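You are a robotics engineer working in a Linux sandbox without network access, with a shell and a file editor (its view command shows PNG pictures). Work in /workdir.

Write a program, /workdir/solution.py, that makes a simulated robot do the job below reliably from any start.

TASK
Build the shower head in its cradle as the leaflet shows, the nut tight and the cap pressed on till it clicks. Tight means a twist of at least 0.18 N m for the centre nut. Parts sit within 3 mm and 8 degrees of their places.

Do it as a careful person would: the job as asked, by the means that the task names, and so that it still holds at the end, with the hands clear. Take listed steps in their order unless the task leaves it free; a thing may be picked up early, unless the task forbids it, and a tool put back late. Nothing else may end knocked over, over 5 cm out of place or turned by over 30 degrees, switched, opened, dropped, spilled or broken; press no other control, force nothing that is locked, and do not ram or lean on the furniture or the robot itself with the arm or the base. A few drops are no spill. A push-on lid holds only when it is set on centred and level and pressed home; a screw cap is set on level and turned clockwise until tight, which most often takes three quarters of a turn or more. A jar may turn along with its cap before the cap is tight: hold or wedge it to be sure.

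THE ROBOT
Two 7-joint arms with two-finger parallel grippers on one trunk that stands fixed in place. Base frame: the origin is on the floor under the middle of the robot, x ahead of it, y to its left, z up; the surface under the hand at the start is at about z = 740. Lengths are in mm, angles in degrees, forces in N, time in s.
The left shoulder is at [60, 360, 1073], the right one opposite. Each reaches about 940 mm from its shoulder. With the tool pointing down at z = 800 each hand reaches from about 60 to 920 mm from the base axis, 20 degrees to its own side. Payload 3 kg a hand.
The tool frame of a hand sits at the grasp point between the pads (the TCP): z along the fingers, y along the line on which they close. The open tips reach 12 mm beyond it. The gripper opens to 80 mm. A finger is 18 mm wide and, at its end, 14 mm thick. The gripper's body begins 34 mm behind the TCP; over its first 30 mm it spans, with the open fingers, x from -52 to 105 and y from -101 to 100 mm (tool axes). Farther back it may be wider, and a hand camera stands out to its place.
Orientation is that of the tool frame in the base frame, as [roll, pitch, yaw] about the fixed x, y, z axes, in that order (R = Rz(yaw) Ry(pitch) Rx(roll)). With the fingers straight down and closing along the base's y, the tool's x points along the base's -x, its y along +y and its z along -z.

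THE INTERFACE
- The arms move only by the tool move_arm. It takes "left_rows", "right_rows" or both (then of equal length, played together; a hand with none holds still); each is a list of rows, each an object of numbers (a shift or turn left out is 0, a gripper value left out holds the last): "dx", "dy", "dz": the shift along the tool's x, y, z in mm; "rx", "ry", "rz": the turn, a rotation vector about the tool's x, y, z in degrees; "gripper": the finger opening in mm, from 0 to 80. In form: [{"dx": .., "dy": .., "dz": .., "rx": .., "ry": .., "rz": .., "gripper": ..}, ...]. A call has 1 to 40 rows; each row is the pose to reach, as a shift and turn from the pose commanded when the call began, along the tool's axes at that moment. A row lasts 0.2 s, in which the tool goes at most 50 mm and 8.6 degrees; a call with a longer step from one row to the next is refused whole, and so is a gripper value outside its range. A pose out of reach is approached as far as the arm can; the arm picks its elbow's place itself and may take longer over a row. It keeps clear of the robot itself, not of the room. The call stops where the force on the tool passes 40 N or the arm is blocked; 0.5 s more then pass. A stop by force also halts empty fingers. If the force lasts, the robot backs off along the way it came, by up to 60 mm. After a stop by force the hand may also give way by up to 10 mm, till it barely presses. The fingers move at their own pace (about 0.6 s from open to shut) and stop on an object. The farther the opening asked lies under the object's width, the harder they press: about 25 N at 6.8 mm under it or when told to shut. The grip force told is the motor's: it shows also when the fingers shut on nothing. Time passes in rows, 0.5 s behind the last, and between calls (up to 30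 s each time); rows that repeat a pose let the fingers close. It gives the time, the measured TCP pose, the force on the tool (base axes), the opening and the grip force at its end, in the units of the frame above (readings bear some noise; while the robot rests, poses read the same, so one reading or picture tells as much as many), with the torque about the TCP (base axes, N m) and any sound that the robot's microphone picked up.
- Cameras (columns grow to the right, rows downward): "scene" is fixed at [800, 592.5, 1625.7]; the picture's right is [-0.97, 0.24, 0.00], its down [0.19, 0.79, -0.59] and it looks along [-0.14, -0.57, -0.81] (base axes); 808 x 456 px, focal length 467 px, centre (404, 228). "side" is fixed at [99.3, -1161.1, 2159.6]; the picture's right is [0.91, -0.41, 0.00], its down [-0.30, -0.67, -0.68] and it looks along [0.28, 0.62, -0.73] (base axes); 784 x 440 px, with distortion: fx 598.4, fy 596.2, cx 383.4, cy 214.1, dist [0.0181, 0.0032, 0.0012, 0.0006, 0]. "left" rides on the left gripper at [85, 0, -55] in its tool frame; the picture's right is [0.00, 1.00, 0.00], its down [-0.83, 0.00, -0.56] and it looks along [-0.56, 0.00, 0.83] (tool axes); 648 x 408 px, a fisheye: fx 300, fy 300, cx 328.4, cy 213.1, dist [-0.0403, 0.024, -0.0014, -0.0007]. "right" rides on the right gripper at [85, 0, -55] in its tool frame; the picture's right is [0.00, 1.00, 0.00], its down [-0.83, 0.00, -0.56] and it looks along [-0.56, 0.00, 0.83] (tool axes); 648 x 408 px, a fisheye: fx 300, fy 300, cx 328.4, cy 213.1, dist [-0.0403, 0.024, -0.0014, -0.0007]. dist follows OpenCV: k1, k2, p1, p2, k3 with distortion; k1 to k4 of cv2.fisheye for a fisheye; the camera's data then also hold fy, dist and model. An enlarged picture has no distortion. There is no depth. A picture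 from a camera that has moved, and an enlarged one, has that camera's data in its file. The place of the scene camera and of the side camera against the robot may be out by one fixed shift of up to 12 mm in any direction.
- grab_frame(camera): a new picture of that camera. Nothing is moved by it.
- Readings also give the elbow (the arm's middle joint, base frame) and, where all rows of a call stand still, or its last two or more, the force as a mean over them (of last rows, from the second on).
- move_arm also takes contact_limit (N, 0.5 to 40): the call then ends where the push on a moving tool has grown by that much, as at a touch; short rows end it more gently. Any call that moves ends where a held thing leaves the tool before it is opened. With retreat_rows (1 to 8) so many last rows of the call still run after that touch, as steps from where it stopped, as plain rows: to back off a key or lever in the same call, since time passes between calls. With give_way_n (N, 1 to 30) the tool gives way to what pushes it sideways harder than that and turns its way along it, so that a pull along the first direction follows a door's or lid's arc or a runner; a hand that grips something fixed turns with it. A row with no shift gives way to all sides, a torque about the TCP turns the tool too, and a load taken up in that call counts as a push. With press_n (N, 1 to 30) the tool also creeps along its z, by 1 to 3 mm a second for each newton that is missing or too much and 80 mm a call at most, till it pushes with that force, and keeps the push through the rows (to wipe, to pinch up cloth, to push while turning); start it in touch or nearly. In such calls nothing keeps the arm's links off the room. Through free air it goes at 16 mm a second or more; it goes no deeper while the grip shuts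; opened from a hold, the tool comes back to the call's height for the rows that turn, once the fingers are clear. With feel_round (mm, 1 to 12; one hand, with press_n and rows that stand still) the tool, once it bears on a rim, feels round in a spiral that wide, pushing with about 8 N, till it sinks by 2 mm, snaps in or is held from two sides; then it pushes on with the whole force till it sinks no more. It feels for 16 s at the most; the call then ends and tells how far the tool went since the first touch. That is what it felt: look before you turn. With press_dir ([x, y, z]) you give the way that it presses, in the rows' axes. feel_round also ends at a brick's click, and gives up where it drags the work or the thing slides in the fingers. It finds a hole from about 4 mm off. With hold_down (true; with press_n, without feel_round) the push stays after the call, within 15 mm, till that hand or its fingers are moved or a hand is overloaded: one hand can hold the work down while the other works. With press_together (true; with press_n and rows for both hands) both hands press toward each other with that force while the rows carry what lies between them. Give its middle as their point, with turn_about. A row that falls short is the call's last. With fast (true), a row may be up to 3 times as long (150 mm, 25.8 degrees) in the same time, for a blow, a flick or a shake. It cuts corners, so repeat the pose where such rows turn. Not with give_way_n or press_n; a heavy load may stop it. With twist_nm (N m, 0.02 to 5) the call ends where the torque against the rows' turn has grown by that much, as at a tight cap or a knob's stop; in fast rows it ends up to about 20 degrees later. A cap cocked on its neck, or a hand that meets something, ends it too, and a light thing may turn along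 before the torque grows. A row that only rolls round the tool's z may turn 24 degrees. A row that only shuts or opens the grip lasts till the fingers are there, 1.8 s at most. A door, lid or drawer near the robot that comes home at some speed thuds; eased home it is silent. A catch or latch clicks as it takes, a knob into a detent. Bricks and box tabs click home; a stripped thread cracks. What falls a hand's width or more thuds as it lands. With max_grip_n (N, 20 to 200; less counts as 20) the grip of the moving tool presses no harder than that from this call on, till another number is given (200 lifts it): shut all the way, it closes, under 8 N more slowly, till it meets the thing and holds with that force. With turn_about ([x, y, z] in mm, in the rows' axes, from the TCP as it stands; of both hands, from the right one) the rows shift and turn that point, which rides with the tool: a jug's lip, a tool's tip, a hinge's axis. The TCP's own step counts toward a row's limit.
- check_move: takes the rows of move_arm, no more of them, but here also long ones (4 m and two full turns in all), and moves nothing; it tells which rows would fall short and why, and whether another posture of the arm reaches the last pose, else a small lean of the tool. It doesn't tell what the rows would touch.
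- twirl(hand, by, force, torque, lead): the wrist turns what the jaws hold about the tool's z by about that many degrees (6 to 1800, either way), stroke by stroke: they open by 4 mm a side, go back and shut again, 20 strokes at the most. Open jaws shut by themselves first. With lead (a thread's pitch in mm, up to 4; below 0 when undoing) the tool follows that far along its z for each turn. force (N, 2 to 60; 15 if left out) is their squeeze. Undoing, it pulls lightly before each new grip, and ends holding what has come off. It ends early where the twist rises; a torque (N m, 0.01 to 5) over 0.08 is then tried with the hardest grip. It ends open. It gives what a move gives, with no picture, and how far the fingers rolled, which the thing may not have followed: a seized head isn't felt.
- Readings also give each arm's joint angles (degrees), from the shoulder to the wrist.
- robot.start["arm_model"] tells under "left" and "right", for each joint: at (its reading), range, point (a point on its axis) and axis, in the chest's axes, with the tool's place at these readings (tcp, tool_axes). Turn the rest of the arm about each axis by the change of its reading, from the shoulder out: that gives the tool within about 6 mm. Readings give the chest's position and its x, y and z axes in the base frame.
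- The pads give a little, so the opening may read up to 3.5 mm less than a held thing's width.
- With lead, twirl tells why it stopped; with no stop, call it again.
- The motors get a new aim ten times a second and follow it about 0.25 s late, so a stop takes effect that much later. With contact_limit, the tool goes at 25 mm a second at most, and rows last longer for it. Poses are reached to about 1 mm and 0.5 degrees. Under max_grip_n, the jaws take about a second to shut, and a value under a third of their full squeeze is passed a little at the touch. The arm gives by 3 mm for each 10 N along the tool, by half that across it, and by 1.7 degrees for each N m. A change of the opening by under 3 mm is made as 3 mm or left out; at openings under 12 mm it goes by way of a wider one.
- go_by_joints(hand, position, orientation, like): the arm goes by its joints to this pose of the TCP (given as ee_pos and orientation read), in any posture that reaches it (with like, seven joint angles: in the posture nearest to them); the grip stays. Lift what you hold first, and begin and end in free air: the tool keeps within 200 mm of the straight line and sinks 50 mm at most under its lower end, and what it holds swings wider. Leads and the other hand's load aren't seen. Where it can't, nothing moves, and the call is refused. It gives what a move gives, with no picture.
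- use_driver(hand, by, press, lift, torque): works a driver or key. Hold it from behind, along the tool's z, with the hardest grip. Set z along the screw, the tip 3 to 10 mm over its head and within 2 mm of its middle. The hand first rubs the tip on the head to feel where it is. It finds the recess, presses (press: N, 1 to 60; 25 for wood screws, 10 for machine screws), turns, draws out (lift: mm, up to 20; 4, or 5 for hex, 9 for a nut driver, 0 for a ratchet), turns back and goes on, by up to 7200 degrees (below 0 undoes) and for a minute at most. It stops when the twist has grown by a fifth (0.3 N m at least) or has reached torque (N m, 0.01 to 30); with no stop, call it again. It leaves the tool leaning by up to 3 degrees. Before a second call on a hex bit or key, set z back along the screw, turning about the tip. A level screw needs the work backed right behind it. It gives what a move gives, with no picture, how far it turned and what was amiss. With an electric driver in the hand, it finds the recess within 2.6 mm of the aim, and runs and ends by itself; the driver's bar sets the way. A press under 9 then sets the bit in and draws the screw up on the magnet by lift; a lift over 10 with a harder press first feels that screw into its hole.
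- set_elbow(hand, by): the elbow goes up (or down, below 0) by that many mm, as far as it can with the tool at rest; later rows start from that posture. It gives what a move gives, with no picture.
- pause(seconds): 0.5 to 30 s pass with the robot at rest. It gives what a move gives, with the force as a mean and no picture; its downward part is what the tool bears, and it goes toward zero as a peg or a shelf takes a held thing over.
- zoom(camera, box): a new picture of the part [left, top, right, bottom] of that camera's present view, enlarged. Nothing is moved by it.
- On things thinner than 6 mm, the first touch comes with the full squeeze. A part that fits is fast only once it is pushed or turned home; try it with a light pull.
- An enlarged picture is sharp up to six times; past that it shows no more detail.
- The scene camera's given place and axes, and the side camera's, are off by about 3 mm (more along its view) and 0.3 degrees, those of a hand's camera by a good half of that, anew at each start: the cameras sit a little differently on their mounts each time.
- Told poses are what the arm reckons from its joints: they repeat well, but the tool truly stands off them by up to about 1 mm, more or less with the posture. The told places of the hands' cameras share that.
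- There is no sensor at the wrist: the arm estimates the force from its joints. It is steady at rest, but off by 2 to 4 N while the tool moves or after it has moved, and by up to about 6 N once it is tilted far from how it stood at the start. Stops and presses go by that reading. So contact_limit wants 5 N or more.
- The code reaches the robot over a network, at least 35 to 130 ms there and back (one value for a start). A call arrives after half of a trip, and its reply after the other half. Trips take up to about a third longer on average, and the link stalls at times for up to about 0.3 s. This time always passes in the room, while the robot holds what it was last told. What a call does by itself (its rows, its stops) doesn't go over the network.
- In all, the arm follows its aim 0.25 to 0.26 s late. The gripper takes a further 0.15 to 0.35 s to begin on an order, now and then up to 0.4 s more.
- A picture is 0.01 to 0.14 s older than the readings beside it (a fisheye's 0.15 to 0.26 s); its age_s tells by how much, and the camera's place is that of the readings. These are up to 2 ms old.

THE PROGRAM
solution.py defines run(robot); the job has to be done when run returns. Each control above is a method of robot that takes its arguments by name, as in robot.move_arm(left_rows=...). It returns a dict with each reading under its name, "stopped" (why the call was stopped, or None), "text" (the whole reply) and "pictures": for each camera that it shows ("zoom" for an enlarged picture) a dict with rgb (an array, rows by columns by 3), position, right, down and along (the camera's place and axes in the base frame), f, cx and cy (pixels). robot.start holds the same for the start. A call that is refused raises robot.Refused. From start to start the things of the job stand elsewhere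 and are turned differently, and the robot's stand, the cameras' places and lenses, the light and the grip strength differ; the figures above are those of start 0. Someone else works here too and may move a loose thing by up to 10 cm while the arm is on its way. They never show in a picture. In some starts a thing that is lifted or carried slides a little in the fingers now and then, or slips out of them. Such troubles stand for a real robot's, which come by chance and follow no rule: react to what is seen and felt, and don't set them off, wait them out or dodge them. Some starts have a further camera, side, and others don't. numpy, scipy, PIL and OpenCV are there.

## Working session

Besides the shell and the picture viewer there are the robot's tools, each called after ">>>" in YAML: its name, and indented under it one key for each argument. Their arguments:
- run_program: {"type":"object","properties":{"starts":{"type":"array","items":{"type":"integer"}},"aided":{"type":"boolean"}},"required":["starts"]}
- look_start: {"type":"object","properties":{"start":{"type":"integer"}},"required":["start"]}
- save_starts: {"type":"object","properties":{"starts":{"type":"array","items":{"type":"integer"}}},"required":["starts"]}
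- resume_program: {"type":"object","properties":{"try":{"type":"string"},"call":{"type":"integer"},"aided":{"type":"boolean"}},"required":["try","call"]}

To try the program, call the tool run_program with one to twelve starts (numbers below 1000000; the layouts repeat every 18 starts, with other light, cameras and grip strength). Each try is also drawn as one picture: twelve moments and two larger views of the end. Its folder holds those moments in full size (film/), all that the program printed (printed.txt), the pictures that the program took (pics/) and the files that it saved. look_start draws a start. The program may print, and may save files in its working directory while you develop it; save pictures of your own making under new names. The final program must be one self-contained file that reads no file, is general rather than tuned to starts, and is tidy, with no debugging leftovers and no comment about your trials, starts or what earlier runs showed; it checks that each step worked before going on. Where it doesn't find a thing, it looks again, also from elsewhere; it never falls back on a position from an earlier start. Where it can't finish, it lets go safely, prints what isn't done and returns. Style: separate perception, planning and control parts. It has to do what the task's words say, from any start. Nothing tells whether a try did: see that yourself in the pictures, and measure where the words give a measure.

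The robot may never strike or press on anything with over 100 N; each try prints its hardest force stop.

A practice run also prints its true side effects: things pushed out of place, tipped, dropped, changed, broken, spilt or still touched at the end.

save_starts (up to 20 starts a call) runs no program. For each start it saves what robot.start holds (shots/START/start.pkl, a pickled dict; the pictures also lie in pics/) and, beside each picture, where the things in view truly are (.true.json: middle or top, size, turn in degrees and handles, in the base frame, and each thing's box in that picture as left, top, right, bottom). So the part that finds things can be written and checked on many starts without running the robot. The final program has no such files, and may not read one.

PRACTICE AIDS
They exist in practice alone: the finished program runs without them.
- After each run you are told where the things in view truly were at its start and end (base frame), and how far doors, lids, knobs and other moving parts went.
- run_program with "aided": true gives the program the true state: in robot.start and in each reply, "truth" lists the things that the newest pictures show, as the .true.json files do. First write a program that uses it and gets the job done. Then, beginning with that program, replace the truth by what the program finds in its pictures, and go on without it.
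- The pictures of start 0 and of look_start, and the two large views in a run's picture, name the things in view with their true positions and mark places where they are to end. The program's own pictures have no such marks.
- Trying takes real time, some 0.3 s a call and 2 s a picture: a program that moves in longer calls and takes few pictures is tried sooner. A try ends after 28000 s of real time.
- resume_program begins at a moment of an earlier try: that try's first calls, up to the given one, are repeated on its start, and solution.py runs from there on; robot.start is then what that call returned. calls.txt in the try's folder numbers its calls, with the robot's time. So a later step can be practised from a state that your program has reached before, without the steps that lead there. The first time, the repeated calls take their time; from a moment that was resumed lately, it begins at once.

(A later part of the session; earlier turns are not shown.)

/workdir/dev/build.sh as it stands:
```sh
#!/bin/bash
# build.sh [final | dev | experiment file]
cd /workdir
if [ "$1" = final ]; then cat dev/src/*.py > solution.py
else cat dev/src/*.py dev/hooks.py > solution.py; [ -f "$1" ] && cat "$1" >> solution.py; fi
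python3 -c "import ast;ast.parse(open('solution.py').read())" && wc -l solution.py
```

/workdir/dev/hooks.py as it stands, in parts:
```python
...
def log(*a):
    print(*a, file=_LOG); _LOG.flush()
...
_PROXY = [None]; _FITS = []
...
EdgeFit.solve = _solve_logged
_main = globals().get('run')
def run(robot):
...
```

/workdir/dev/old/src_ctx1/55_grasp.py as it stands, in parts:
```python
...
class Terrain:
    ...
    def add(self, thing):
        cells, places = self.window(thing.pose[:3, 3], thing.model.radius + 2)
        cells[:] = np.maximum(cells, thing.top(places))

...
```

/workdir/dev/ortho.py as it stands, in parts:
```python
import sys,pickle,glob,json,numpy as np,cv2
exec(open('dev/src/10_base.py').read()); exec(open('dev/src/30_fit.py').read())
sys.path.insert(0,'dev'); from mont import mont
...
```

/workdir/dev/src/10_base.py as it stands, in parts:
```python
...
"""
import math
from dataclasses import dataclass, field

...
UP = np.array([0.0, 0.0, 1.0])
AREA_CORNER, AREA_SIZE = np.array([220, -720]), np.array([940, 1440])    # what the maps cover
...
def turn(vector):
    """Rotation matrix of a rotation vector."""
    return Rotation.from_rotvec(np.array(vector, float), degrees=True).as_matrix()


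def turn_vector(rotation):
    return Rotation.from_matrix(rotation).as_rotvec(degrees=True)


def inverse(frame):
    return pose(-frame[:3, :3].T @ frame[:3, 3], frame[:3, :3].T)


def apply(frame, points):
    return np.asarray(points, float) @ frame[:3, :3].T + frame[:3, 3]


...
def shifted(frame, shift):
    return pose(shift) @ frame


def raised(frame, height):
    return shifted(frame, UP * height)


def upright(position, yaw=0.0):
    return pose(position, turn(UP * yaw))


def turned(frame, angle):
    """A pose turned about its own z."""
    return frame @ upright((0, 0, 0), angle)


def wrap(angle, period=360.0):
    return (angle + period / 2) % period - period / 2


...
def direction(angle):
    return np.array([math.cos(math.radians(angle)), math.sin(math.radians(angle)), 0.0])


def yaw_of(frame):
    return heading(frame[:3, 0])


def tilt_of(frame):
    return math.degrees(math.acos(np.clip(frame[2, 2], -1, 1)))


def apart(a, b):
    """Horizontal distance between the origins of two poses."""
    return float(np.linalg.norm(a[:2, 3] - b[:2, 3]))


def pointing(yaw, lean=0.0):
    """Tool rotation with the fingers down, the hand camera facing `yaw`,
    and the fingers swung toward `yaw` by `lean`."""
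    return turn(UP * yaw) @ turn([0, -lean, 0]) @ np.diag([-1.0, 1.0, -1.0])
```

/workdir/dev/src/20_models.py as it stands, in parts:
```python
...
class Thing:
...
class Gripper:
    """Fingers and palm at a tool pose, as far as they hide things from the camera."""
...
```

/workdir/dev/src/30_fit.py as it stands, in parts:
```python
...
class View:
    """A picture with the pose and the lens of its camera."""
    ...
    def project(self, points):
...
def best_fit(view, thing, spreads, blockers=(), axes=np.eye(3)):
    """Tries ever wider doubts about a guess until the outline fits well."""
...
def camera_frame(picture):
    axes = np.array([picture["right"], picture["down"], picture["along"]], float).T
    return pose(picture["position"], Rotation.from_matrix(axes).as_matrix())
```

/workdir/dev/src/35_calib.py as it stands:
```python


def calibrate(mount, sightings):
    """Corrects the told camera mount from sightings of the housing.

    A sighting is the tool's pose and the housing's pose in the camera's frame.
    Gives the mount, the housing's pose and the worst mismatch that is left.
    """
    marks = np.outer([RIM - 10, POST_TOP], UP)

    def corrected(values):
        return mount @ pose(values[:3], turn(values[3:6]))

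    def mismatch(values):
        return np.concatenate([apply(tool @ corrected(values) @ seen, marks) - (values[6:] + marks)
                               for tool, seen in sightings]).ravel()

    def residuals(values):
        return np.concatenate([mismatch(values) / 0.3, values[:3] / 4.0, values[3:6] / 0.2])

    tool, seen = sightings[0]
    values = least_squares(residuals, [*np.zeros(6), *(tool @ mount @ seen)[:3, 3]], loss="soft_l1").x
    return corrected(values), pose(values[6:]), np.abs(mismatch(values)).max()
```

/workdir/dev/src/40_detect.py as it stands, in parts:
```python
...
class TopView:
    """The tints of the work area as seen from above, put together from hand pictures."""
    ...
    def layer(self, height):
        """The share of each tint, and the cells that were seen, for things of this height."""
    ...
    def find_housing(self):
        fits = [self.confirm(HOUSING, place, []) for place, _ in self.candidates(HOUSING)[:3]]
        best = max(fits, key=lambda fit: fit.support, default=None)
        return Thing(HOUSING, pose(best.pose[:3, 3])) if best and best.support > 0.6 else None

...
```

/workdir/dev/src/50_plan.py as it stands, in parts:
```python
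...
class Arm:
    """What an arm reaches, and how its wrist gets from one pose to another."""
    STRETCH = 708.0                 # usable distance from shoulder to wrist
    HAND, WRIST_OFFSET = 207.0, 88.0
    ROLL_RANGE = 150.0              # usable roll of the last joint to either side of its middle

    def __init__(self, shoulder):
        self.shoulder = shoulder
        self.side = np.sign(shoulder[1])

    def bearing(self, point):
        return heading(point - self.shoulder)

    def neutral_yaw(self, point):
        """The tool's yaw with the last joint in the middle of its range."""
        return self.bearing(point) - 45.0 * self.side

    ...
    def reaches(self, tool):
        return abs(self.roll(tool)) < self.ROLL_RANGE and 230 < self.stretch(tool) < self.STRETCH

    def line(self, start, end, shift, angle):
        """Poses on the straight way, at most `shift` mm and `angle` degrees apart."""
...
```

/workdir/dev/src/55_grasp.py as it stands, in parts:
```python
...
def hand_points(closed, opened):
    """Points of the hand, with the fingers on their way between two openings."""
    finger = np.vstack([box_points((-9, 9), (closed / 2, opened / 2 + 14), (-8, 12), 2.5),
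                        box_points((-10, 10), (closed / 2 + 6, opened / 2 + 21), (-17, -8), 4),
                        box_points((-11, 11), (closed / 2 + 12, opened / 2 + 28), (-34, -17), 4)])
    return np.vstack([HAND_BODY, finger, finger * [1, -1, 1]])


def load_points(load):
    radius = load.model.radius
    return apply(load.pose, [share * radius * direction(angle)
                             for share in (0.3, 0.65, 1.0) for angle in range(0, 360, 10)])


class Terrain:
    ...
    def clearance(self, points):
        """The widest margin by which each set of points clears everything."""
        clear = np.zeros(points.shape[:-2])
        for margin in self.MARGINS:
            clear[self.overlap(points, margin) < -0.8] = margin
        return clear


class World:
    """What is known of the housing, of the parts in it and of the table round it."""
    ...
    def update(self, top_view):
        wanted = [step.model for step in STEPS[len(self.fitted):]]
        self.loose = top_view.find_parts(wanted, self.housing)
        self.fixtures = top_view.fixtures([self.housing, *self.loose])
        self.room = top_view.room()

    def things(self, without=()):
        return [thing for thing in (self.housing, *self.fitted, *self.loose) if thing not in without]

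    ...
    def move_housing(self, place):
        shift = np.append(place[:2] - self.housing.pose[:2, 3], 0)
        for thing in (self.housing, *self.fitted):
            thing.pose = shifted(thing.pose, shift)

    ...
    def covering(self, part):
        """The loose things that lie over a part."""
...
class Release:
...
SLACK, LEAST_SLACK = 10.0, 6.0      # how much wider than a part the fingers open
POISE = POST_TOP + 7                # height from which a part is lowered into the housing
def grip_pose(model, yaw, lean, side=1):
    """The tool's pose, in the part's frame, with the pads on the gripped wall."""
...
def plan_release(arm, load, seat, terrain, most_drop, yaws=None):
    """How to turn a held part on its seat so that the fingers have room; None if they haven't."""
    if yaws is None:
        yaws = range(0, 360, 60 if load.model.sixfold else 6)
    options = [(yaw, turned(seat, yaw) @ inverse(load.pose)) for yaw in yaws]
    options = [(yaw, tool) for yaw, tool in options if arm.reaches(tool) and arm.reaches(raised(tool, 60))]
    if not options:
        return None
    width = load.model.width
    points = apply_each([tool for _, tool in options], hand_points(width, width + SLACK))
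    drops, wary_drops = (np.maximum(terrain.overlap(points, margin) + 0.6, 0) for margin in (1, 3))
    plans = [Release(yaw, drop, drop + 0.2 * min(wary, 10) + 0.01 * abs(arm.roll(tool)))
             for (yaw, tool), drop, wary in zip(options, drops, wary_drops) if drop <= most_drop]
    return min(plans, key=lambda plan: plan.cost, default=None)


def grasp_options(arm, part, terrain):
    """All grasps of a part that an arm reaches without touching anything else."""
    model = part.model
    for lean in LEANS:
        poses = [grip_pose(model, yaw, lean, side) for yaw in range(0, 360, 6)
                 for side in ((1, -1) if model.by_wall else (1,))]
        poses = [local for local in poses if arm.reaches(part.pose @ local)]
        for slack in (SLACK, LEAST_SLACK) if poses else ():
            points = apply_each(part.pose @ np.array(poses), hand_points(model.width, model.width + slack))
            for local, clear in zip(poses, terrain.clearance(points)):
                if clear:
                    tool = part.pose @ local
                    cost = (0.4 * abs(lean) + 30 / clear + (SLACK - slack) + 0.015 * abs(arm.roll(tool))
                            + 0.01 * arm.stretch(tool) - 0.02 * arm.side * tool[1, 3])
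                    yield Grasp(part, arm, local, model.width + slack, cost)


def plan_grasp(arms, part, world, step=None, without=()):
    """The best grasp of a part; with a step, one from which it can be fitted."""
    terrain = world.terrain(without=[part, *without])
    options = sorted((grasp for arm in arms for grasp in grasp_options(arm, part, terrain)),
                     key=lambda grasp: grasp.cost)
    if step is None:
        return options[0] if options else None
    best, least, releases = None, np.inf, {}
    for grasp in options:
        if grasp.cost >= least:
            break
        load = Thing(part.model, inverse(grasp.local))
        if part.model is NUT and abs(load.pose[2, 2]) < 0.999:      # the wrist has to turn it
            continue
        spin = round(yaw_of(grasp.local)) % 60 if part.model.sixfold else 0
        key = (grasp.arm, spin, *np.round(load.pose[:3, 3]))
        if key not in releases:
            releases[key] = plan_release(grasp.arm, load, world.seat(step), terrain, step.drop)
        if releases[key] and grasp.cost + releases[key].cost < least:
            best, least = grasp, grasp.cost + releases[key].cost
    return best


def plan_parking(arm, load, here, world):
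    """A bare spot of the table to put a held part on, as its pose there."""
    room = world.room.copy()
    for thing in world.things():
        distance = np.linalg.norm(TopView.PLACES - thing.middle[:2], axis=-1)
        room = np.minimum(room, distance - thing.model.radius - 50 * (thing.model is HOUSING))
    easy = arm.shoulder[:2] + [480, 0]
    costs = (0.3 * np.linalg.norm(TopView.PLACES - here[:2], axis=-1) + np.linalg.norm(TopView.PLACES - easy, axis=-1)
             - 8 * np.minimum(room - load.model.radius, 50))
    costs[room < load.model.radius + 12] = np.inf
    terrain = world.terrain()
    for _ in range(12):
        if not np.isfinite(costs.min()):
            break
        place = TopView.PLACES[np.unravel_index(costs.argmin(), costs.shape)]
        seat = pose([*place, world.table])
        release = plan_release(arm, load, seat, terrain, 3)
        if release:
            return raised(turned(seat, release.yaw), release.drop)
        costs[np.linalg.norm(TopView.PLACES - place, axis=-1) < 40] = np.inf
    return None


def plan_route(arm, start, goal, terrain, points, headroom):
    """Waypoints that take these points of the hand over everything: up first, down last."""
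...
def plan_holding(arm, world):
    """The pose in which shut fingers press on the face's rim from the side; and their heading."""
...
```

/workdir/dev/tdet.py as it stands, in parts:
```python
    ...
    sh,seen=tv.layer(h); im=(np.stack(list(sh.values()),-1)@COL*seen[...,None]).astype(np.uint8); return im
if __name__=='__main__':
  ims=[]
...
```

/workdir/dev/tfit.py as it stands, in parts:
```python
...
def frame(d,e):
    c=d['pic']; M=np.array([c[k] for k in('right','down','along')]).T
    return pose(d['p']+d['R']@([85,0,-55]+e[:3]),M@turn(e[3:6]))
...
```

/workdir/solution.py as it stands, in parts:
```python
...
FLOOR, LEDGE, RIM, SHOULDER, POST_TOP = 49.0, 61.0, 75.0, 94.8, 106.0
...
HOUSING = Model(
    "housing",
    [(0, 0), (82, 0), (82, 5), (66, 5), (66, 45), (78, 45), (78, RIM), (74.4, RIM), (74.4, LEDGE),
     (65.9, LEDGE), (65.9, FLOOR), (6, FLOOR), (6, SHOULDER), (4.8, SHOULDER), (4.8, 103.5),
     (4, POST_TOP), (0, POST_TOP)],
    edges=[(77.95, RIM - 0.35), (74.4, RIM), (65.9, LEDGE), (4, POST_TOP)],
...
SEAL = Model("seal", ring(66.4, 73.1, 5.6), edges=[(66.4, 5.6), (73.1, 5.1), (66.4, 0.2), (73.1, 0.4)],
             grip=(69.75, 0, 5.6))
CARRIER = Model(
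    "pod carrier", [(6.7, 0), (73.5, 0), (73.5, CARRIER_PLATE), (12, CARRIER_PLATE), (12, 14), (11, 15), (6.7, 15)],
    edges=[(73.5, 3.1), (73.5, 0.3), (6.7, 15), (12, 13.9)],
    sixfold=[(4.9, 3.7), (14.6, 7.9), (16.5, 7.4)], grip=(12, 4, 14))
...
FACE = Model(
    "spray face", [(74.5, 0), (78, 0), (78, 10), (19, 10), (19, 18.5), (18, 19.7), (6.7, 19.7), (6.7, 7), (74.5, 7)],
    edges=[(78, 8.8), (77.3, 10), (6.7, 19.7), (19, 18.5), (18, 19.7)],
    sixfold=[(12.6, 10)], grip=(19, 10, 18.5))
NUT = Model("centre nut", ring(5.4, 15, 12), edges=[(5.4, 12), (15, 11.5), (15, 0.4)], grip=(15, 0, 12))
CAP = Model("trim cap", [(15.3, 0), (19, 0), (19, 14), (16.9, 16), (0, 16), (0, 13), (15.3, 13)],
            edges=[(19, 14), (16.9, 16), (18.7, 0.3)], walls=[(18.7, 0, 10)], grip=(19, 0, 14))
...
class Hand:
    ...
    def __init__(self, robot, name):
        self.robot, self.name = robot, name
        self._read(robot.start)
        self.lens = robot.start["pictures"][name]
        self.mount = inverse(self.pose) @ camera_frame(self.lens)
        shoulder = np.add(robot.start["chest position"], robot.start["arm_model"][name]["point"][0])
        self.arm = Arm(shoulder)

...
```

```bash
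cd /workdir && cat > dev/src/60_control.py <<'E'


# ------------------------------------------------------------------- control

class Trouble(Exception):
    """Something went otherwise than planned."""


class Hand:
    """One arm with its gripper and camera."""
    ROW_SHIFT, ROW_TURN, MAX_ROWS = 40.0, 8.0, 36
    TOUCH, GRIP = 7.0, 27.0

    def __init__(self, robot, name):
        self.robot, self.name = robot, name
        self.offset = np.zeros(3)   # makes the readings of both arms agree
        self.load = None            # the held part, with its pose in the tool's frame
        self._read(robot.start)
        self.lens = robot.start["pictures"][name]
        self.mount = inverse(self.pose) @ camera_frame(self.lens)
        shoulder = np.add(robot.start["chest position"], robot.start["arm_model"][name]["point"][0])
        self.arm = Arm(shoulder)

    def _read(self, reply):
        self.reply = reply
        self.opening = float(reply[f"{self.name}_gripper_width"])
        self.torque = np.array(reply[f"{self.name}_wrist_torque"], float)

    @property
    def pose(self):
        angles = self.reply[f"{self.name}_orientation"]
        return pose(self.reply[f"{self.name}_ee_pos"] + self.offset,
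                    Rotation.from_euler("xyz", angles, degrees=True).as_matrix())

    @property
    def held(self):
        return Thing(self.load.model, self.pose @ self.load.pose)

    # pictures

    def viewpoint(self, point, yaw, lean, distance):
        """The tool pose from which the camera looks straight at a point."""
        rotation = pointing(yaw, lean)
        return pose(point - rotation @ apply(self.mount, distance * UP), rotation)

    def look(self):
        picture = self.robot.grab_frame(camera=self.name)["pictures"][self.name]
        return View(picture, self.pose @ self.mount)

    def zoom(self, point, radius):
        """A picture of what lies within `radius` of a point, enlarged as far as that allows."""
        whole = View(self.lens, self.pose @ self.mount)
        distance = np.linalg.norm(point - whole.eye)
        if radius > 0.6 * distance:
            return self.look()
        ray = (point - whole.eye) / distance
        across = np.cross(whole.frame[:3, 1], ray)
        sides = np.array([across, np.cross(ray, across)])
        sides *= radius / np.linalg.norm(sides, axis=1, keepdims=True)
        pixels = whole.project(point + np.vstack([sides, -sides]))
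        middle = np.clip((pixels.min(axis=0) + pixels.max(axis=0)) / 2, 30, whole.size - 30)
        half = np.maximum(np.ptp(pixels, axis=0) / 2, 40)
        box = np.concatenate([np.maximum(middle - half, 0), np.minimum(middle + half, whole.size)])
        reply = self.robot.zoom(camera=self.name, box=[int(round(edge)) for edge in box])
        return View(reply["pictures"]["zoom"], whole.frame)

    def locate(self, thing, spreads, others=(), axes=np.eye(3), view=None):
        """Fits a thing in a picture of this hand, minding what hides it."""
        if view is None:
            middle = apply(thing.pose, RIM * UP) if thing.model is HOUSING else thing.middle
            view = self.zoom(middle, 1.1 * thing.model.radius + 3 + 1.5 * max(spreads[-1][:3]))
        near = [other for other in others if other is not thing
                and apart(other.pose, thing.pose) < other.model.radius + thing.model.radius + 110]
        return best_fit(view, thing, spreads, [Gripper(self.pose, self.opening), *near], axes)

    # motion

    def follow(self, poses, opening=None, **options):
        """Plays the poses in one call; gives the reason if it was stopped."""
        rows = []
        for target in poses:
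            step = inverse(self.pose) @ target
            values = np.concatenate([step[:3, 3], turn_vector(step[:3, :3])])
            row = dict(zip(("dx", "dy", "dz", "rx", "ry", "rz"), np.round(values, 3).tolist()))
            rows.append(row if opening is None else {**row, "gripper": float(opening)})
        try:
            self._read(self.robot.move_arm(**{f"{self.name}_rows": rows}, **options))
        except self.robot.Refused as refusal:
            raise Trouble(f"a move was refused: {refusal}") from refusal
        stopped = self.reply["stopped"]
        if self.load and (self.opening < self.load.model.width / 2 or "left the tool" in str(stopped)):
            name, self.load = self.load.model.name, None
            raise Trouble(f"the {name} slipped out of the {self.name} hand")
        return stopped

    def _go(self, targets, step, rest, opening=None, **options):
        path = [self.pose]
        for target in targets:
            path += self.arm.line(path[-1], target, step, self.ROW_TURN)
        path = path[1:] + [path[-1]] * rest
        while path:
            count = 1
            while (count < min(len(path), self.MAX_ROWS)
                   and np.linalg.norm(turn_vector(self.pose[:3, :3].T @ path[count][:3, :3])) < 160):
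                count += 1
            stopped = self.follow(path[:count], opening, **options)
            if stopped:
                return stopped
            path = path[count:]
        return None

    def move(self, *targets, opening=None, step=ROW_SHIFT, rest=1):
        """Goes straight through the targets, which lie in free air."""
        stopped = self._go(targets, step, rest, opening)
        if stopped:
            raise Trouble(f"the {self.name} hand was stopped: {stopped}")

    def feel(self, *targets, step=3.0, force=TOUCH):
        """Goes slowly through the targets until it touches something; tells whether it did."""
        return bool(self._go(targets, step, 1, contact_limit=force))

    def travel(self, goal, terrain, opening=None):
        """Goes over whatever is in the way; a held part is carried low and slowly."""
        points = hand_points(0, max(self.opening, opening or 0))
        if self.load:
            points = np.vstack([points, load_points(self.load)])
        route = plan_route(self.arm, self.pose, goal, terrain, points, 35 if self.load else 60)
        self.move(*route, opening=opening, step=22 if self.load else self.ROW_SHIFT, rest=2)
        if np.linalg.norm((goal - self.pose)[:3, 3]) > 6:
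            raise Trouble(f"the {self.name} hand fell short of its goal")

    def screw(self, centre, angle, pitch=0.0):
        """Turns clockwise round a vertical axis, sinking as a thread does."""
        angles = np.linspace(0, angle, math.ceil(abs(angle) / 7.5) + 1)[1:]
        self.move(*[upright(centre - pitch * share / 360 * UP, -share) @ pose(-centre) @ self.pose
                    for share in angles])

    def shut(self):
        self.follow([self.pose] * 2, 0, max_grip_n=self.GRIP)
        self.follow([self.pose])

    def open(self, opening):
        self.load = None
        self.follow([self.pose] * 3, opening)

    def park(self, table):
        goal = pose([400, 400 * self.arm.side, table + 280], pointing(0))
        if np.abs(goal - self.pose).max() > 3:
            above = raised(self.pose, max(0, table + 200 - self.pose[2, 3]))
            self.move(above, above, goal, rest=0)
E
cat > dev/src/70_job.py <<'E'


# ------------------------------------------------------------------- the job

class Lookout:
    """Takes the pictures from which the world is known."""
    VIEWPOINTS = [(520, 420, -18), (690, 420, -18), (780, 400, 0),      # x, y to the hand's side, lean
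                  (780, 130, 0), (690, 130, -18), (520, 130, -18)]
    SHIFTS = [(0, 0), (-45, 70), (25, -70)]

    def __init__(self, hands):
        self.hands, self.rounds = hands, 0

    def _top_view(self, table, viewpoints):
        """Each round looks from somewhat elsewhere."""
        ahead, aside = self.SHIFTS[self.rounds % len(self.SHIFTS)]
        self.rounds += 1
        views = []
        for hand in self.hands:
            hand.park(table)
        for hand in self.hands:
            for x, y, lean in viewpoints:
                hand.move(pose([x + ahead, hand.arm.side * y + aside, table + 300], pointing(0, lean)), opening=80)
                views.append(hand.look())
            hand.park(table)
        return TopView(views, table)

    def find_world(self):
        """Finds the housing and calibrates both cameras on it."""
        for viewpoints in (self.VIEWPOINTS[4:5], self.VIEWPOINTS, self.VIEWPOINTS):
            housing = self._top_view(TABLE_GUESS, viewpoints).find_housing()
            if housing:
                break
        else:
            raise Trouble("the housing is nowhere to be seen")
        places = [self._calibrate(hand, housing)[:3, 3] for hand in self.hands]
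        for hand, place in zip(self.hands, places):
            hand.offset = np.mean(places, axis=0) - place
        self.rounds = 0
        return World(Thing(HOUSING, pose(np.mean(places, axis=0))))

    @staticmethod
    def _calibrate(hand, housing):
        centre = apply(housing.pose, RIM * UP)
        sightings = []
        for roll, lean, distance in ((80, 0, 260), (100, 0, 190), (0, 0, 190),
                                     (-45, 20, 205), (-45, -22, 175), (-100, 0, 190)):
            tool = hand.viewpoint(centre, hand.arm.neutral_yaw(centre) + hand.arm.side * roll, lean, distance)
            if hand.arm.reaches(tool):
                hand.move(tool, rest=2)
                fit = hand.locate(housing, [(5, 5, 5, 0.3, 0.3, 0), (9, 9, 9, 0.3, 0.3, 0)])
                if fit.support > 0.6:
                    sightings.append((hand.pose, inverse(hand.pose @ hand.mount) @ fit.pose))
        hand.park(housing.pose[2, 3])
        if len(sightings) < 3:
            raise Trouble(f"the {hand.name} camera doesn't show the housing clearly")
        hand.mount, place = calibrate(hand.mount, sightings)
        return place

    def survey(self, world):
        world.update(self._top_view(world.table, self.VIEWPOINTS))


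class Fitter:
    """Builds the shower head step by step."""
    ATTEMPTS = 7
    HOVER, HOVER_LARGE = 60, 95
    NUDGES = [(0, 0), (0.7, 0), (-0.8, 0), (0, 0.8), (0, -0.8), (1.5, 0), (-1.5, 0)]

    def __init__(self, robot):
        self.hands = [Hand(robot, name) for name in ("left", "right")]
        self.hand = self.hands[0]
        self.lookout = Lookout(self.hands)
        self.world = None
        self.steps_done = 0

    def build(self):
        self.world = self.lookout.find_world()
        self.lookout.survey(self.world)
        for step in STEPS:
            self.bring_in(step)
            if step.model is NUT:
                self.tighten_nut(step)
            elif step.model is CAP:
                self.press_cap(step)
            self.steps_done += 1

    def use(self, arm):
        """Makes this arm's hand the working one and gets the other out of its way."""
        if self.hand.arm is not arm:
            self.hand.park(self.world.table)
            self.hand = self.other_hand
        return self.hand

    @property
    def other_hand(self):
        return next(hand for hand in self.hands if hand is not self.hand)

    # getting a part into its place

    def bring_in(self, step):
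        world = self.world
        for _ in range(self.ATTEMPTS):
            try:
                self.take(self.choose(step), step)
                self.insert(step)
            except Trouble as trouble:
                print(f"{step.model.name}: {trouble}")
                self.let_go()
            part = self.inspect(step)
            if part and self.is_seated(part, step):
                world.fitted.append(part)
                return
            self.lookout.survey(world)
            if part:
                print(f"{step.model.name}: it lies in the housing, but not in its place")
                world.loose.append(part)
        raise Trouble(f"the {step.model.name} could not be put in")

    def choose(self, step):
        """A grasp for the step's part; what hides it or is in the way is put aside first."""
        world, arms = self.world, [hand.arm for hand in self.hands]
        moved, fresh = [], False
        for _ in range(8):
            parts = [thing for thing in world.loose if thing.model is step.model]
            parts = [part for part in parts if apart(part.pose, world.housing.pose) < HOUSING.radius] or parts
            grasps = [plan_grasp(arms, part, world, step) for part in parts if not world.covering(part)]
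            if any(grasps):
                return min(filter(None, grasps), key=lambda grasp: grasp.cost)
            if parts or fresh:
                grasp = plan_clearing(arms, parts, world, step, moved)
                if grasp:
                    moved.append(grasp.part.model)
                    self.take(grasp)
                    self.put_aside()
            self.lookout.survey(world)
            fresh = True
        raise Trouble("it is nowhere to be seen or to be reached")

    def take(self, grasp, step=None):
        """Picks a part up; a close look from above comes first."""
        world, part, model = self.world, grasp.part, grasp.part.model
        spreads = [(3, 3, 3, 2, 2, 3), (7, 7, 5, 4, 4, 5)] if model.large else [(2, 2, 0.7, 0.2, 0.2, 0),
                                                                                  (6, 6, 0.7, 0.2, 0.2, 0)]
        for _ in range(3):
            hand = self.use(grasp.arm)
            hand.travel(raised(grasp.tool, self.HOVER_LARGE if model.large else self.HOVER),
                        world.terrain(), grasp.opening)
            fit = hand.locate(part, spreads, world.things())
            if fit.support < 0.55:
                raise Trouble(f"the {model.name} isn't where it was seen")
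            part.pose = fit.pose
            points = apply(grasp.tool, hand_points(model.width, grasp.opening))
            if world.terrain(without=[part]).clearance(points[None])[0]:
                break
            grasp = plan_grasp([hand.arm for hand in self.hands], part, world, step)
            if grasp is None:
                raise Trouble(f"the fingers have no room round the {model.name}")
        else:
            raise Trouble(f"no clear way to the {model.name}")
        hand.move(raised(grasp.tool, 28), step=20)
        if hand.feel(raised(grasp.tool, 25), grasp.tool, step=4) and hand.pose[2, 3] > grasp.tool[2, 3] + 2:
            raise Trouble(f"the fingers met something over the {model.name}")
        load = Thing(model, inverse(hand.pose) @ part.pose)
        hand.shut()
        if not -3.6 < hand.opening - model.width < 1.5:
            hand.open(grasp.opening)
            raise Trouble(f"the fingers didn't close on the {model.name}")
        hand.load = load
        world.loose.remove(part)
        hand.move(raised(hand.pose, 15), step=5, rest=0)

    def check_load(self):
        """Measures how the part sits in the fingers."""
        hand, model = self.hand, self.hand.load.model
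        across, axis = hand.pose[:3, 1], hand.held.pose[:3, 2]
        ahead = np.cross(across, axis) / np.linalg.norm(np.cross(across, axis))
        axes = np.column_stack([ahead, np.cross(axis, ahead), axis])
        spin = bool(model.sixfold)
        spreads = ([(3, 1, 2.5, 2, 1.5, 0), (8, 2, 8, 6, 5, 0)] if model.by_wall else
                   [(1.2, 1, 0.7, 0.5, 1, 2 * spin), (3, 1, 3, 1.5, 8, 5 * spin)])
        fit = hand.locate(hand.held, spreads, self.world.things(), axes)
        if fit.support < 0.55:
            raise Trouble(f"the {model.name} sits askew in the fingers")
        hand.load.pose = inverse(hand.pose) @ fit.pose

    def sighted_seat(self, step):
        """The seat as this hand sees it now, by the topmost large part of the assembly."""
        world, hand = self.world, self.hand
        base = world.part(FACE) or world.part(CARRIER) or world.housing
        seat = world.seat(step)
        if step.model.large and step.model is not SEAL:     # the held disc hides the rest
            return seat
        fit = hand.locate(base, [(1, 1, 0.7, 0.1, 0.1, 1.5 * bool(base.model.sixfold))], [*world.things(), hand.held])
        if fit.support < 0.6 or fit.count < 60:
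            return seat
        return upright(fit.pose[:3, 3], yaw_of(fit.pose)) @ inverse(base.pose) @ seat

    def insert(self, step):
        """Lowers the held part into its place, trying a little to each side where it catches."""
        world, hand = self.world, self.hand
        terrain = world.terrain()
        release = plan_release(hand.arm, hand.load, world.seat(step), terrain, step.drop + 2)
        if release is None:
            raise Trouble("the fingers have no room in the housing")
        seat = turned(world.seat(step), release.yaw)

        def tool_at(height):
            return raised(seat, height - step.seat) @ inverse(hand.load.pose)

        hand.travel(tool_at(POISE), terrain)
        for nudge in self.NUDGES:
            self.check_load()
            release = plan_release(hand.arm, hand.load, world.seat(step), terrain, step.drop + 2, [release.yaw])
            if release is None:
                raise Trouble("it has slid too far in the fingers")
            facing = upright((0, 0, 0), hand.arm.yaw(hand.pose))
            seat = shifted(turned(self.sighted_seat(step), release.yaw), apply(facing, (*nudge, 0)))
            height = step.seat + max(release.drop + 0.3, step.proud)
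            hand.move(tool_at(POISE))
            if not hand.feel(tool_at(step.guide + 3), step=5):
                hand.feel(tool_at(step.guide + 2.5), tool_at(height - 2 * bool(step.proud)))
            if hand.pose[2, 3] < tool_at(height)[2, 3] + 1.6:
                break
            hand.move(raised(hand.pose, 6), tool_at(POISE), step=8, rest=2)
        else:
            raise Trouble("it catches on its way in")
        if step.model is NUT:
            hand.screw(hand.held.middle, hand.arm.roll(hand.pose) + Arm.STROKE, THREAD_PITCH)
        hand.open(step.model.width + SLACK)
        hand.move(raised(hand.pose, 25), step=8, rest=0)

    def put_aside(self):
        world, hand = self.world, self.hand
        spot = plan_parking(hand.arm, hand.load, hand.pose[:3, 3], world)
        if spot is None:
            raise Trouble(f"there is no room to put the {hand.load.model.name} aside")
        hand.travel(raised(spot, 30) @ inverse(hand.load.pose), world.terrain())
        with contextlib.suppress(Trouble):
            self.check_load()
        hand.move(raised(spot, 20) @ inverse(hand.load.pose))
        hand.feel(raised(spot, 0.3) @ inverse(hand.load.pose))
        world.loose.append(hand.held)
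        hand.open(hand.load.model.width + SLACK)
        hand.move(raised(hand.pose, 30), step=10, rest=0)

    def let_go(self):
        """Sets down what is held and lifts the hand clear."""
        hand = self.hand
        with contextlib.suppress(Trouble):
            if hand.load:
                self.put_aside()
        with contextlib.suppress(Trouble):
            hand.move(raised(hand.pose, max(0, self.world.table + 160 - hand.pose[2, 3])), step=15, rest=0)

    def inspect(self, step):
        """Looks into the housing; gives the step's part if it is there."""
        world, hand = self.world, self.hand
        centre = apply(world.housing.pose, RIM * UP)
        yaw = hand.arm.neutral_yaw(centre) + np.clip(hand.arm.roll(hand.pose), -110, 110)
        hand.travel(hand.viewpoint(centre, yaw, 0, 190), world.terrain(), 80)
        part = Thing(step.model, raised(world.seat(step), step.proud))
        view = hand.zoom(centre, 92)
        for base in (world.housing, world.part(FACE) or world.part(CARRIER)):
            if base:
                spreads = [(1, 1, 0.5, 0.1, 0.1, 1.5 * bool(base.model.sixfold))]
                fit = hand.locate(base, spreads, [*world.things(), part], view=view)
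                if fit.support > 0.6 and fit.count > 90:
                    if base is world.housing:
                        world.move_housing(fit.pose[:3, 3])
                    else:
                        base.pose = upright([*fit.pose[:2, 3], base.pose[2, 3]], yaw_of(fit.pose))
        part.pose = raised(world.seat(step), step.proud)
        spin = bool(step.model.sixfold)
        fit = hand.locate(part, [(0.7, 0.7, 1.5, 1, 1, 2 * spin), (3, 3, 6, 6, 6, 6 * spin)], world.things(),
                          view=view if step.model.large else None)
        return Thing(step.model, fit.pose) if fit.support > 0.6 else None

    def is_seated(self, part, step):
        seat = self.world.seat(step)
        rise = part.pose[2, 3] - seat[2, 3]
        seated = (apart(part.pose, seat) < 2.2 and -2.5 < rise < step.proud + 2
                  and tilt_of(part.pose) < (1.5 if part.model.large else 5)
                  and (not part.model.sixfold or abs(wrap(yaw_of(part.pose) - yaw_of(seat), 60)) < 5))
        if seated:
            part.pose = upright([*part.pose[:2, 3], seat[2, 3] + rise * bool(step.proud)], yaw_of(part.pose))
        return seated

    # the nut and the cap

    def nut_gap(self, step):
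        """Looks how far the nut still is from its seat."""
        nut = self.world.part(NUT)
        fit = self.hand.locate(nut, [(0.6, 0.6, 1.2, 0.3, 0.3, 0)], self.world.things())
        if fit.support > 0.6:
            nut.pose = pose(fit.pose[:3, 3])
        return nut.pose[2, 3] - self.world.seat(step)[2, 3]

    def tighten_nut(self, step):
        world, hand, holder = self.world, self.hand, self.other_hand
        nut, opening = world.part(NUT), NUT.width + SLACK

        def grip(yaw):
            return pose(nut.pose[:3, 3]) @ grip_pose(NUT, yaw, 0)

        start = hand.arm.neutral_yaw(nut.middle) + Arm.STROKE
        hand.travel(raised(grip(start), 25), world.terrain(), opening)
        hand.feel(grip(start), step=4)
        for _ in range(12):     # long strokes while the nut runs freely
            angle = min(2 * Arm.STROKE, (self.nut_gap(step) - 1.4) * 360 / THREAD_PITCH)
            if angle < 60:
                break
            hand.move(grip(start))
            hand.shut()
            hand.screw(nut.middle, angle, THREAD_PITCH)
            nut.pose = raised(nut.pose, -angle * THREAD_PITCH / 360)
            hand.open(opening)
            hand.move(grip(start), rest=2)
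        else:
            raise Trouble("the nut doesn't run down its thread")
        gap = self.nut_gap(step)
        holding = plan_holding(holder.arm, world)
        if holding is None:
            raise Trouble("the housing can't be held against the nut")
        tool, yaw = holding
        start = yaw + 180 * holder.arm.side + 24
        hand.move(grip(start))
        back = -direction(yaw)
        holder.move(shifted(tool, 100 * back + 120 * UP), opening=0)
        holder.move(shifted(tool, 40 * back + 10 * UP))
        holder.move(raised(tool, 6), step=10)
        holder.follow([holder.pose] * 10, press_n=15, hold_down=True,
                      press_dir=np.round(tool[:3, :3].T @ -UP, 3).tolist())
        twists = []
        for stroke in range(30):    # short strokes until the fingers slip on the tight nut
            hand.shut()
            readings = []
            for _ in range(6):
                hand.screw(nut.middle, 8)
                readings.append(hand.torque[2])
            twists.append(np.mean(readings))
            hand.open(opening)
            travel = (stroke + 1) * 48 * THREAD_PITCH / 360
            tight = travel > gap + 0.3 and min(twists[-2:]) > 0.09 and np.mean(twists[-3:]) > 0.11
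            if tight:
                break
            nut.pose[2, 3] = world.seat(step)[2, 3] + max(gap - travel, 0)
            hand.move(grip(start))
        holder.move(raised(holder.pose, 12), step=6, rest=0)
        holder.move(shifted(tool, 40 * back + 15 * UP), shifted(tool, 100 * back + 120 * UP))
        holder.park(world.table)
        hand.move(raised(hand.pose, 25), step=8, rest=2)
        if not tight or self.nut_gap(step) > 1.5:
            raise Trouble("the nut doesn't come tight")

    def press_cap(self, step):
        world, hand = self.world, self.hand
        cap = world.part(CAP)
        rotation = pointing(hand.arm.yaw(hand.pose))
        for force in (32, 38):
            top = pose(apply(cap.pose, (CAP.height + 12) * UP), rotation)
            hand.travel(raised(top, 12), world.terrain(), 0)
            hand.feel(raised(top, -18), step=2, force=force)
            clicked = "snap" in hand.reply["text"] or "click" in hand.reply["text"]
            hand.move(raised(top, 25), step=10, rest=0)
            if clicked:
                return
        raise Trouble("the cap didn't click")

    def clear_hands(self):
        if self.world:
            self.let_go()
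        for hand in self.hands:
            with contextlib.suppress(Trouble):
                hand.park(self.world.table if self.world else TABLE_GUESS)


def run(robot):
    fitter = Fitter(robot)
    try:
        fitter.build()
        print("The shower head is built.")
    except Trouble as trouble:
        undone = ", ".join(step.model.name for step in STEPS[fitter.steps_done:])
        print(f"Stopped: {trouble}. Not done: {undone}.")
    fitter.clear_hands()
E
python3 - <<'E'
def sub(p,a,b):
    s=open(p).read(); assert a in s,(p,a); open(p,'w').write(s.replace(a,b))
D='/workdir/dev/src/'
sub(D+'10_base.py','import math\n','import contextlib\nimport math\n')
sub(D+'35_calib.py',"Gives the mount, the housing's pose and the worst mismatch that is left.","Gives the mount and the housing's pose.")
sub(D+'35_calib.py',", pose(values[6:]), np.abs(mismatch(values)).max()",", pose(values[6:])")
sub(D+'50_plan.py','''either side of its middle
''','''either side of its middle
    STROKE = 128.0                  # the part of it that is used for screwing
''')
sub(D+'55_grasp.py','''    plans = [Release(yaw, drop, drop + 0.2 * min(wary, 10) + 0.01 * abs(arm.roll(tool)))
''','''    roll = Arm.STROKE if load.model is NUT else 0
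    plans = [Release(yaw, drop, drop + 0.2 * min(wary, 10) + 0.01 * abs(arm.roll(tool) - roll))
''')
sub(D+'55_grasp.py','''def plan_parking(''','''def plan_clearing(arms, parts, world, step, moved):
    """A grasp of the thing that has to be put aside before one of these parts can be fitted.

    With no part in sight, that is a large one which may hide it and isn't yet among the `moved`.
    """
    suspects = []
    for part in parts:
        near = sorted((thing for thing in world.loose if apart(thing.pose, part.pose) < 220 and thing is not part),
                      key=lambda thing: apart(thing.pose, part.pose) - thing.model.radius)
        suspects += world.covering(part) or [part, *near]
    if not parts:
        suspects = sorted((thing for thing in world.loose if thing.model.large and thing.model not in moved),
                          key=lambda thing: (thing.model is SEAL, -thing.middle[2]))
    grasps = (plan_grasp(arms, thing, world) for thing in suspects if not world.covering(thing))
    return next(filter(None, grasps), None)


def plan_parking(''')
sub(D+'55_grasp.py','''def plan_grasp(arms, part, world, step=None, without=()):''','''def plan_grasp(arms, part, world, step=None):''')
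sub(D+'55_grasp.py','''without=[part, *without])''','''without=[part])''')
E
cat > dev/tplan.py <<'E'
import sys,time,glob,pickle,json
exec(open('dev/tdet.py').read().split("if __name__")[0].replace('[1-4]','[1-5]'))
for s in map(int,sys.argv[1:]):
    tv=TopView(load(s),740); H=tv.find_housing(); H.pose[2,3]=740; w=World(H); w.update(tv)
    st=pickle.load(open(f'shots/{s}/start.pkl','rb'))
    arms=[Arm(np.add(st['chest position'],st['arm_model'][n]['point'][0])) for n in('left','right')]
    out=[]; t0=time.time()
    for step in STEPS:
        parts=[t for t in w.loose if t.model is step.model]
        gs=[plan_grasp(arms,p,w,step) for p in parts if not w.covering(p)]
        if any(gs):
            g=min(filter(None,gs),key=lambda g:g.cost); load_=Thing(step.model,inverse(g.local)); r=plan_release(g.arm,load_,w.seat(step),w.terrain([g.part]),step.drop)
            c=w.terrain([g.part]).clearance(apply(g.tool,hand_points(step.model.width,g.opening))[None])[0]
            out.append('%s:%s l%.0f c%d d%.1f'%(step.model.name.split()[-1][:4],'LR'[arms.index(g.arm)],np.degrees(np.arcsin(-g.local[2,0])),c,r.drop)); w.loose.remove(g.part)
        else:
            g=plan_clearing(arms,parts,w,step,[]); out.append('%s:NONE(%d cov %s)->%s'%(step.model.name,len(parts),[o.model.name for p in parts for o in w.covering(p)],g and g.part.model.name))
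            if parts: w.loose.remove(parts[0])
        w.fitted.append(Thing(step.model,w.seat(step)))
    print(s,'%.0fs'%(time.time()-t0),' | '.join(out))
E
python3 dev/tplan.py 0 3 6 9
```

```text
0 14s stra:R l-0 c12 d9.1 | limi:R l-0 c12 d0.6 | seal:L l-0 c12 d13.0 | carr:L l-0 c12 d0.0 | pod:R l-0 c12 d0.0 | pod:R l-0 c8 d0.0 | pod:R l-8 c12 d0.0 | pod:R l-0 c12 d0.0 | pod:R l8 c12 d0.0 | pod:R l-8 c12 d0.0 | turb:R l-0 c12 d8.1 | face:R l-0 c12 d0.0 | nut:L l-0 c12 d0.0 | cap:L l-0 c12 d0.0
3 13s stra:R l15 c8 d7.8 | flow limiter:NONE(1 cov ['spray face'])->spray face | seal:L l-0 c12 d13.0 | carr:L l-0 c12 d0.0 | pod:R l-0 c12 d0.0 | pod:R l-0 c12 d0.0 | pod:R l-0 c12 d0.0 | pod:R l-0 c12 d0.0 | pod:R l-0 c12 d0.0 | pod:R l-0 c12 d0.0 | turbine:NONE(1 cov ['spray face'])->spray face | face:R l-0 c12 d0.0 | nut:L l-0 c12 d0.0 | cap:L l-0 c12 d0.0
6 12s stra:R l-22 c12 d5.1 | limi:R l15 c12 d0.0 | seal:L l-0 c12 d13.0 | carr:L l-0 c12 d0.0 | pod:R l-0 c12 d0.0 | pod:R l-0 c12 d0.0 | pod:R l-0 c12 d0.0 | pod:R l-0 c12 d0.0 | pod:R l-0 c12 d0.0 | pod:R l-0 c12 d0.0 | turbine:NONE(1 cov [])->spray face | face:R l-0 c12 d0.0 | nut:L l-0 c12 d0.0 | cap:L l-0 c12 d0.0
9 15s stra:L l22 c3 d5.1 | limi:R l-0 c12 d0.6 | seal:L l-0 c12 d13.0 | carr:L l-0 c12 d0.0 | pod:R l-0 c12 d0.0 | pod:R l-0 c12 d0.0 | pod:R l-0 c12 d0.0 | pod:R l-0 c12 d0.0 | pod:R l-0 c12 d0.0 | pod:R l-0 c12 d0.0 | turb:R l-0 c12 d8.1 | face:R l-0 c12 d0.0 | nut:L l-0 c12 d0.0 | cap:L l-0 c12 d0.0
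```

```bash
cd /workdir && python3 - <<'E'
def sub(p,a,b):
    s=open(p).read(); assert a in s,(p,a); open(p,'w').write(s.replace(a,b))
D='/workdir/dev/src/'
sub(D+'55_grasp.py','drop + 0.2 * min(wary, 10)','0.5 * drop + 0.15 * min(wary, 10)')
sub(D+'55_grasp.py','0.4 * abs(lean)','0.5 * abs(lean)')
sub('/workdir/dev/hooks.py','''_main = globals''','''def _desc(a):
    if isinstance(a, Step): return a.model.name + ('' if a.socket is None else str(a.socket))
    if isinstance(a, Thing): return '%s@%s tilt %.1f yaw %.1f' % (a.model.name, a.pose[:3, 3], tilt_of(a.pose), yaw_of(a.pose))
    if isinstance(a, Grasp): return 'grasp(%s %s yaw %.0f lean %.0f open %.0f cost %.1f)' % (_desc(a.part), 'L' if a.arm.side > 0 else 'R', a.arm.yaw(a.tool), -np.degrees(np.arcsin(a.local[2, 0])), a.opening, a.cost)
    if isinstance(a, np.ndarray) and a.shape == (4, 4): return '%s yaw %.1f' % (a[:3, 3], yaw_of(a))
    if isinstance(a, (World, TopView, Hand)): return ''
    return str(a)
def _wrap(cls, name, after=None):
    f = cls.__dict__[name]
    if isinstance(f, staticmethod): return
    def g(self, *a, **k):
        log('>> %s %s  [call %d]' % (name, ' '.join(_desc(x) for x in a), _PROXY[0].n))
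        try: r = f(self, *a, **k)
        except Trouble as e:
            log('!! TROUBLE in %s: %s' % (name, e)); raise
        if r is not None: log('<< %s %s' % (name, _desc(r)))
        if after: after(self, *a)
        return r
    setattr(cls, name, g)
_NS = [0]
def _after_update(w, tv):
    log('   loose', [(t.model.name[:9], *np.round(t.middle).astype(int).tolist()) for t in w.loose])
    COL = np.array([(90,60,30),(255,255,255),(0,0,0),(0,255,0),(255,120,0),(0,0,255),(0,200,200),(0,130,255),(110,150,190)], float)
    sh, seen = tv.layer(7); im = (np.stack(list(sh.values()), -1)[..., :9] @ COL * seen[..., None]).astype(np.uint8)
    im[w.fixtures > 10] = im[w.fixtures > 10] * .5 + [60, 0, 60]; im[w.fixtures == 10] = (20, 70, 130)
    for x in w.things(): cv2.circle(im, tuple(int(v) for v in ((x.middle[:2] - AREA_CORNER) / 2)[::-1]), int(x.model.radius / 2 + 3), (255, 0, 255), 1)
    cv2.imwrite('survey%d.png' % _NS[0], im[::-1, ::-1]); _NS[0] += 1
if 'Fitter' in globals():
    for _n in [n for n, f in vars(Fitter).items() if callable(f) and n not in ('__init__', 'use', 'build', 'check_load')]: _wrap(Fitter, _n)
    _wrap(Fitter, 'check_load', lambda s: log('   load', s.hand.load.pose[:3, 3], turn_vector(np.diag([-1., 1, -1]) @ s.hand.load.pose[:3, :3] @ turn([0, 0, -yaw_of(pose(rotation=np.diag([-1., 1, -1])) @ s.hand.load.pose)]))))
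    _wrap(World, 'update', _after_update)
    _wrap(Lookout, 'find_world', lambda s: log('   offsets', [h.offset for h in s.hands], [h.mount[:3, 3] for h in s.hands]))
_main = globals''')
E
dev/build.sh dev
```

```text
1652 solution.py
```

>>> run_program:
  starts: [0,2,5]

```text
start 0: the program ran to its end; ended at 1107 s after 656 calls; force stops 0; side effects: none; picture: runs/017_start0/film.png
truly, at the start (base frame, mm): white strainer middle [442.0, -160.0, 744.0], turned -35.0 degrees; flow limiter middle [535.0, -279.0, 744.0], turned 124.0 degrees; rubber seal middle [585.0, 195.0, 753.0], turned -90.0 degrees; pod carrier middle [769.0, 183.0, 757.0], turned 177.0 degrees; rain pod middle [633.0, -140.0, 750.0], turned -41.0 degrees; mist pod middle [695.0, -151.0, 750.0], turned 25.0 degrees; rain pod middle [529.0, -50.0, 750.0], turned -95.0 degrees; mist pod middle [799.0, -56.0, 750.0], turned -168.0 degrees; rain pod middle [534.0, -179.0, 750.0], turned -86.0 degrees; mist pod middle [854.0, -237.0, 750.0], turned -92.0 degrees; pulse turbine middle [500.0, -365.0, 745.0], turned -149.0 degrees; spray face middle [710.0, -369.0, 750.0], turned 166.0 degrees; centre nut middle [481.0, 69.0, 746.0], turned -39.0 degrees; trim cap middle [734.0, 359.0, 748.0], turned -24.0 degrees; shower housing middle [650.0, 0.0, 796.0], turned -90.0 degrees
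truly, at the end (base frame, mm): white strainer middle [648.0, 0.0, 793.0], turned -31.0 degrees; flow limiter middle [649.0, 0.0, 802.0], turned 146.0 degrees; pod carrier middle [648.0, 0.0, 814.0], turned 147.0 degrees; rain pod middle [602.0, 2.0, 821.0], turned -45.0 degrees; mist pod middle [694.0, -4.0, 821.0], turned 22.0 degrees; rain pod middle [669.0, -41.0, 821.0], turned 158.0 degrees; mist pod middle [623.0, -39.0, 821.0], turned 116.0 degrees; rain pod middle [673.0, 38.0, 821.0], turned -77.0 degrees; mist pod middle [628.0, 41.0, 821.0], turned -88.0 degrees; pulse turbine middle [648.0, 0.0, 816.0], turned -75.0 degrees; spray face middle [649.0, 0.0, 825.0], turned -93.0 degrees; centre nut middle [649.0, 0.0, 841.0], turned 71.0 degrees; trim cap middle [649.0, 0.0, 843.0], turned -58.0 degrees
rain pod: it lies in the housing, but not in its place
rain pod: it lies in the housing, but not in its place
rain pod: it lies in the housing, but not in its place
spray face: the fingers didn't close on the spray face
The shower head is built.

start 2: the program ran to its end; ended at 1382 s after 867 calls; force stops 0; side effects: none; picture: runs/017_start2/film.png
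truly, at the start (base frame, mm): white strainer middle [446.0, 104.0, 744.0], turned -146.0 degrees; flow limiter middle [474.0, -266.0, 744.0], turned 49.0 degrees; rubber seal middle [585.0, 245.0, 753.0], turned -90.0 degrees; pod carrier middle [629.0, 433.0, 747.0], turned -12.0 degrees; rain pod middle [623.0, -64.0, 750.0], turned 2.0 degrees; mist pod middle [380.0, -64.0, 750.0], turned -56.0 degrees; rain pod middle [517.0, -16.0, 750.0], turned -180.0 degrees; mist pod middle [799.0, 35.0, 750.0], turned 22.0 degrees; rain pod middle [536.0, -92.0, 750.0], turned 87.0 degrees; mist pod middle [732.0, -63.0, 750.0], turned -167.0 degrees; pulse turbine middle [802.0, -60.0, 745.0], turned 177.0 degrees; spray face middle [677.0, -332.0, 750.0], turned 154.0 degrees; centre nut middle [532.0, 30.0, 746.0], turned 10.0 degrees; trim cap middle [760.0, 338.0, 748.0], turned 2.0 degrees; shower housing middle [650.0, 50.0, 796.0], turned -90.0 degrees
truly, at the end (base frame, mm): white strainer middle [649.0, 49.0, 793.0], turned -142.0 degrees; flow limiter middle [649.0, 49.0, 802.0], turned 74.0 degrees; rubber seal middle [649.0, 50.0, 804.0], turned -165.0 degrees; pod carrier middle [649.0, 49.0, 814.0], turned -31.0 degrees; rain pod middle [671.0, 8.0, 821.0], turned 5.0 degrees; mist pod middle [695.0, 47.0, 821.0], turned -27.0 degrees; rain pod middle [603.0, 50.0, 821.0], turned -157.0 degrees; mist pod middle [625.0, 9.0, 821.0], turned 99.0 degrees; rain pod middle [672.0, 88.0, 821.0], turned 97.0 degrees; mist pod middle [627.0, 89.0, 821.0], turned 155.0 degrees; pulse turbine middle [649.0, 48.0, 816.0], turned 103.0 degrees; spray face middle [649.0, 49.0, 825.0], turned -151.0 degrees; centre nut middle [649.0, 50.0, 841.0], turned 177.0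 degrees; trim cap middle [760.0, 338.0, 748.0], turned 2.0 degrees
rain pod: it lies in the housing, but not in its place
mist pod: it lies in the housing, but not in its place
turbine: the fingers have no room in the housing
Stopped: the nut doesn't come tight. Not done: centre nut, trim cap.

start 5: the program ran to its end; ended at 957 s after 553 calls; force stops 0; side effects: none; picture: runs/017_start5/film.png
truly, at the start (base frame, mm): white strainer middle [619.0, -380.0, 744.0], turned 51.0 degrees; flow limiter middle [502.0, -338.0, 744.0], turned -59.0 degrees; rubber seal middle [585.0, 195.0, 753.0], turned -90.0 degrees; pod carrier middle [781.0, 185.0, 757.0], turned -70.0 degrees; rain pod middle [581.0, -312.0, 750.0], turned 44.0 degrees; mist pod middle [572.0, -111.0, 750.0], turned -14.0 degrees; rain pod middle [452.0, -139.0, 750.0], turned -26.0 degrees; mist pod middle [428.0, -1.0, 750.0], turned 149.0 degrees; rain pod middle [687.0, -477.0, 750.0], turned 75.0 degrees; mist pod middle [852.0, -37.0, 750.0], turned -37.0 degrees; pulse turbine middle [776.0, -87.0, 745.0], turned -20.0 degrees; spray face middle [829.0, -368.0, 750.0], turned -18.0 degrees; centre nut middle [770.0, 346.0, 746.0], turned 137.0 degrees; trim cap middle [677.0, 440.0, 748.0], turned -103.0 degrees; shower housing middle [650.0, 0.0, 796.0], turned -90.0 degrees
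truly, at the end (base frame, mm): white strainer middle [649.0, 0.0, 793.0], turned 54.0 degrees; flow limiter middle [649.0, 0.0, 802.0], turned -32.0 degrees; rubber seal middle [649.0, 0.0, 804.0], turned -74.0 degrees; rain pod middle [603.0, 3.0, 821.0], turned 58.0 degrees; mist pod middle [630.0, 41.0, 821.0], turned 6.0 degrees; rain pod middle [669.0, -42.0, 821.0], turned -30.0 degrees; mist pod middle [695.0, -4.0, 821.0], turned 140.0 degrees; rain pod middle [675.0, 37.0, 821.0], turned 113.0 degrees; mist pod middle [623.0, -38.0, 821.0], turned -12.0 degrees; pulse turbine middle [649.0, -1.0, 816.0], turned 168.0 degrees; spray face middle [650.0, 0.0, 825.0], turned -34.0 degrees; centre nut middle [650.0, 0.0, 841.0], turned -138.0 degrees; trim cap middle [650.0, 0.0, 843.0], turned -138.0 degrees
strainer: the fingers didn't close on the strainer
The shower head is built.
```

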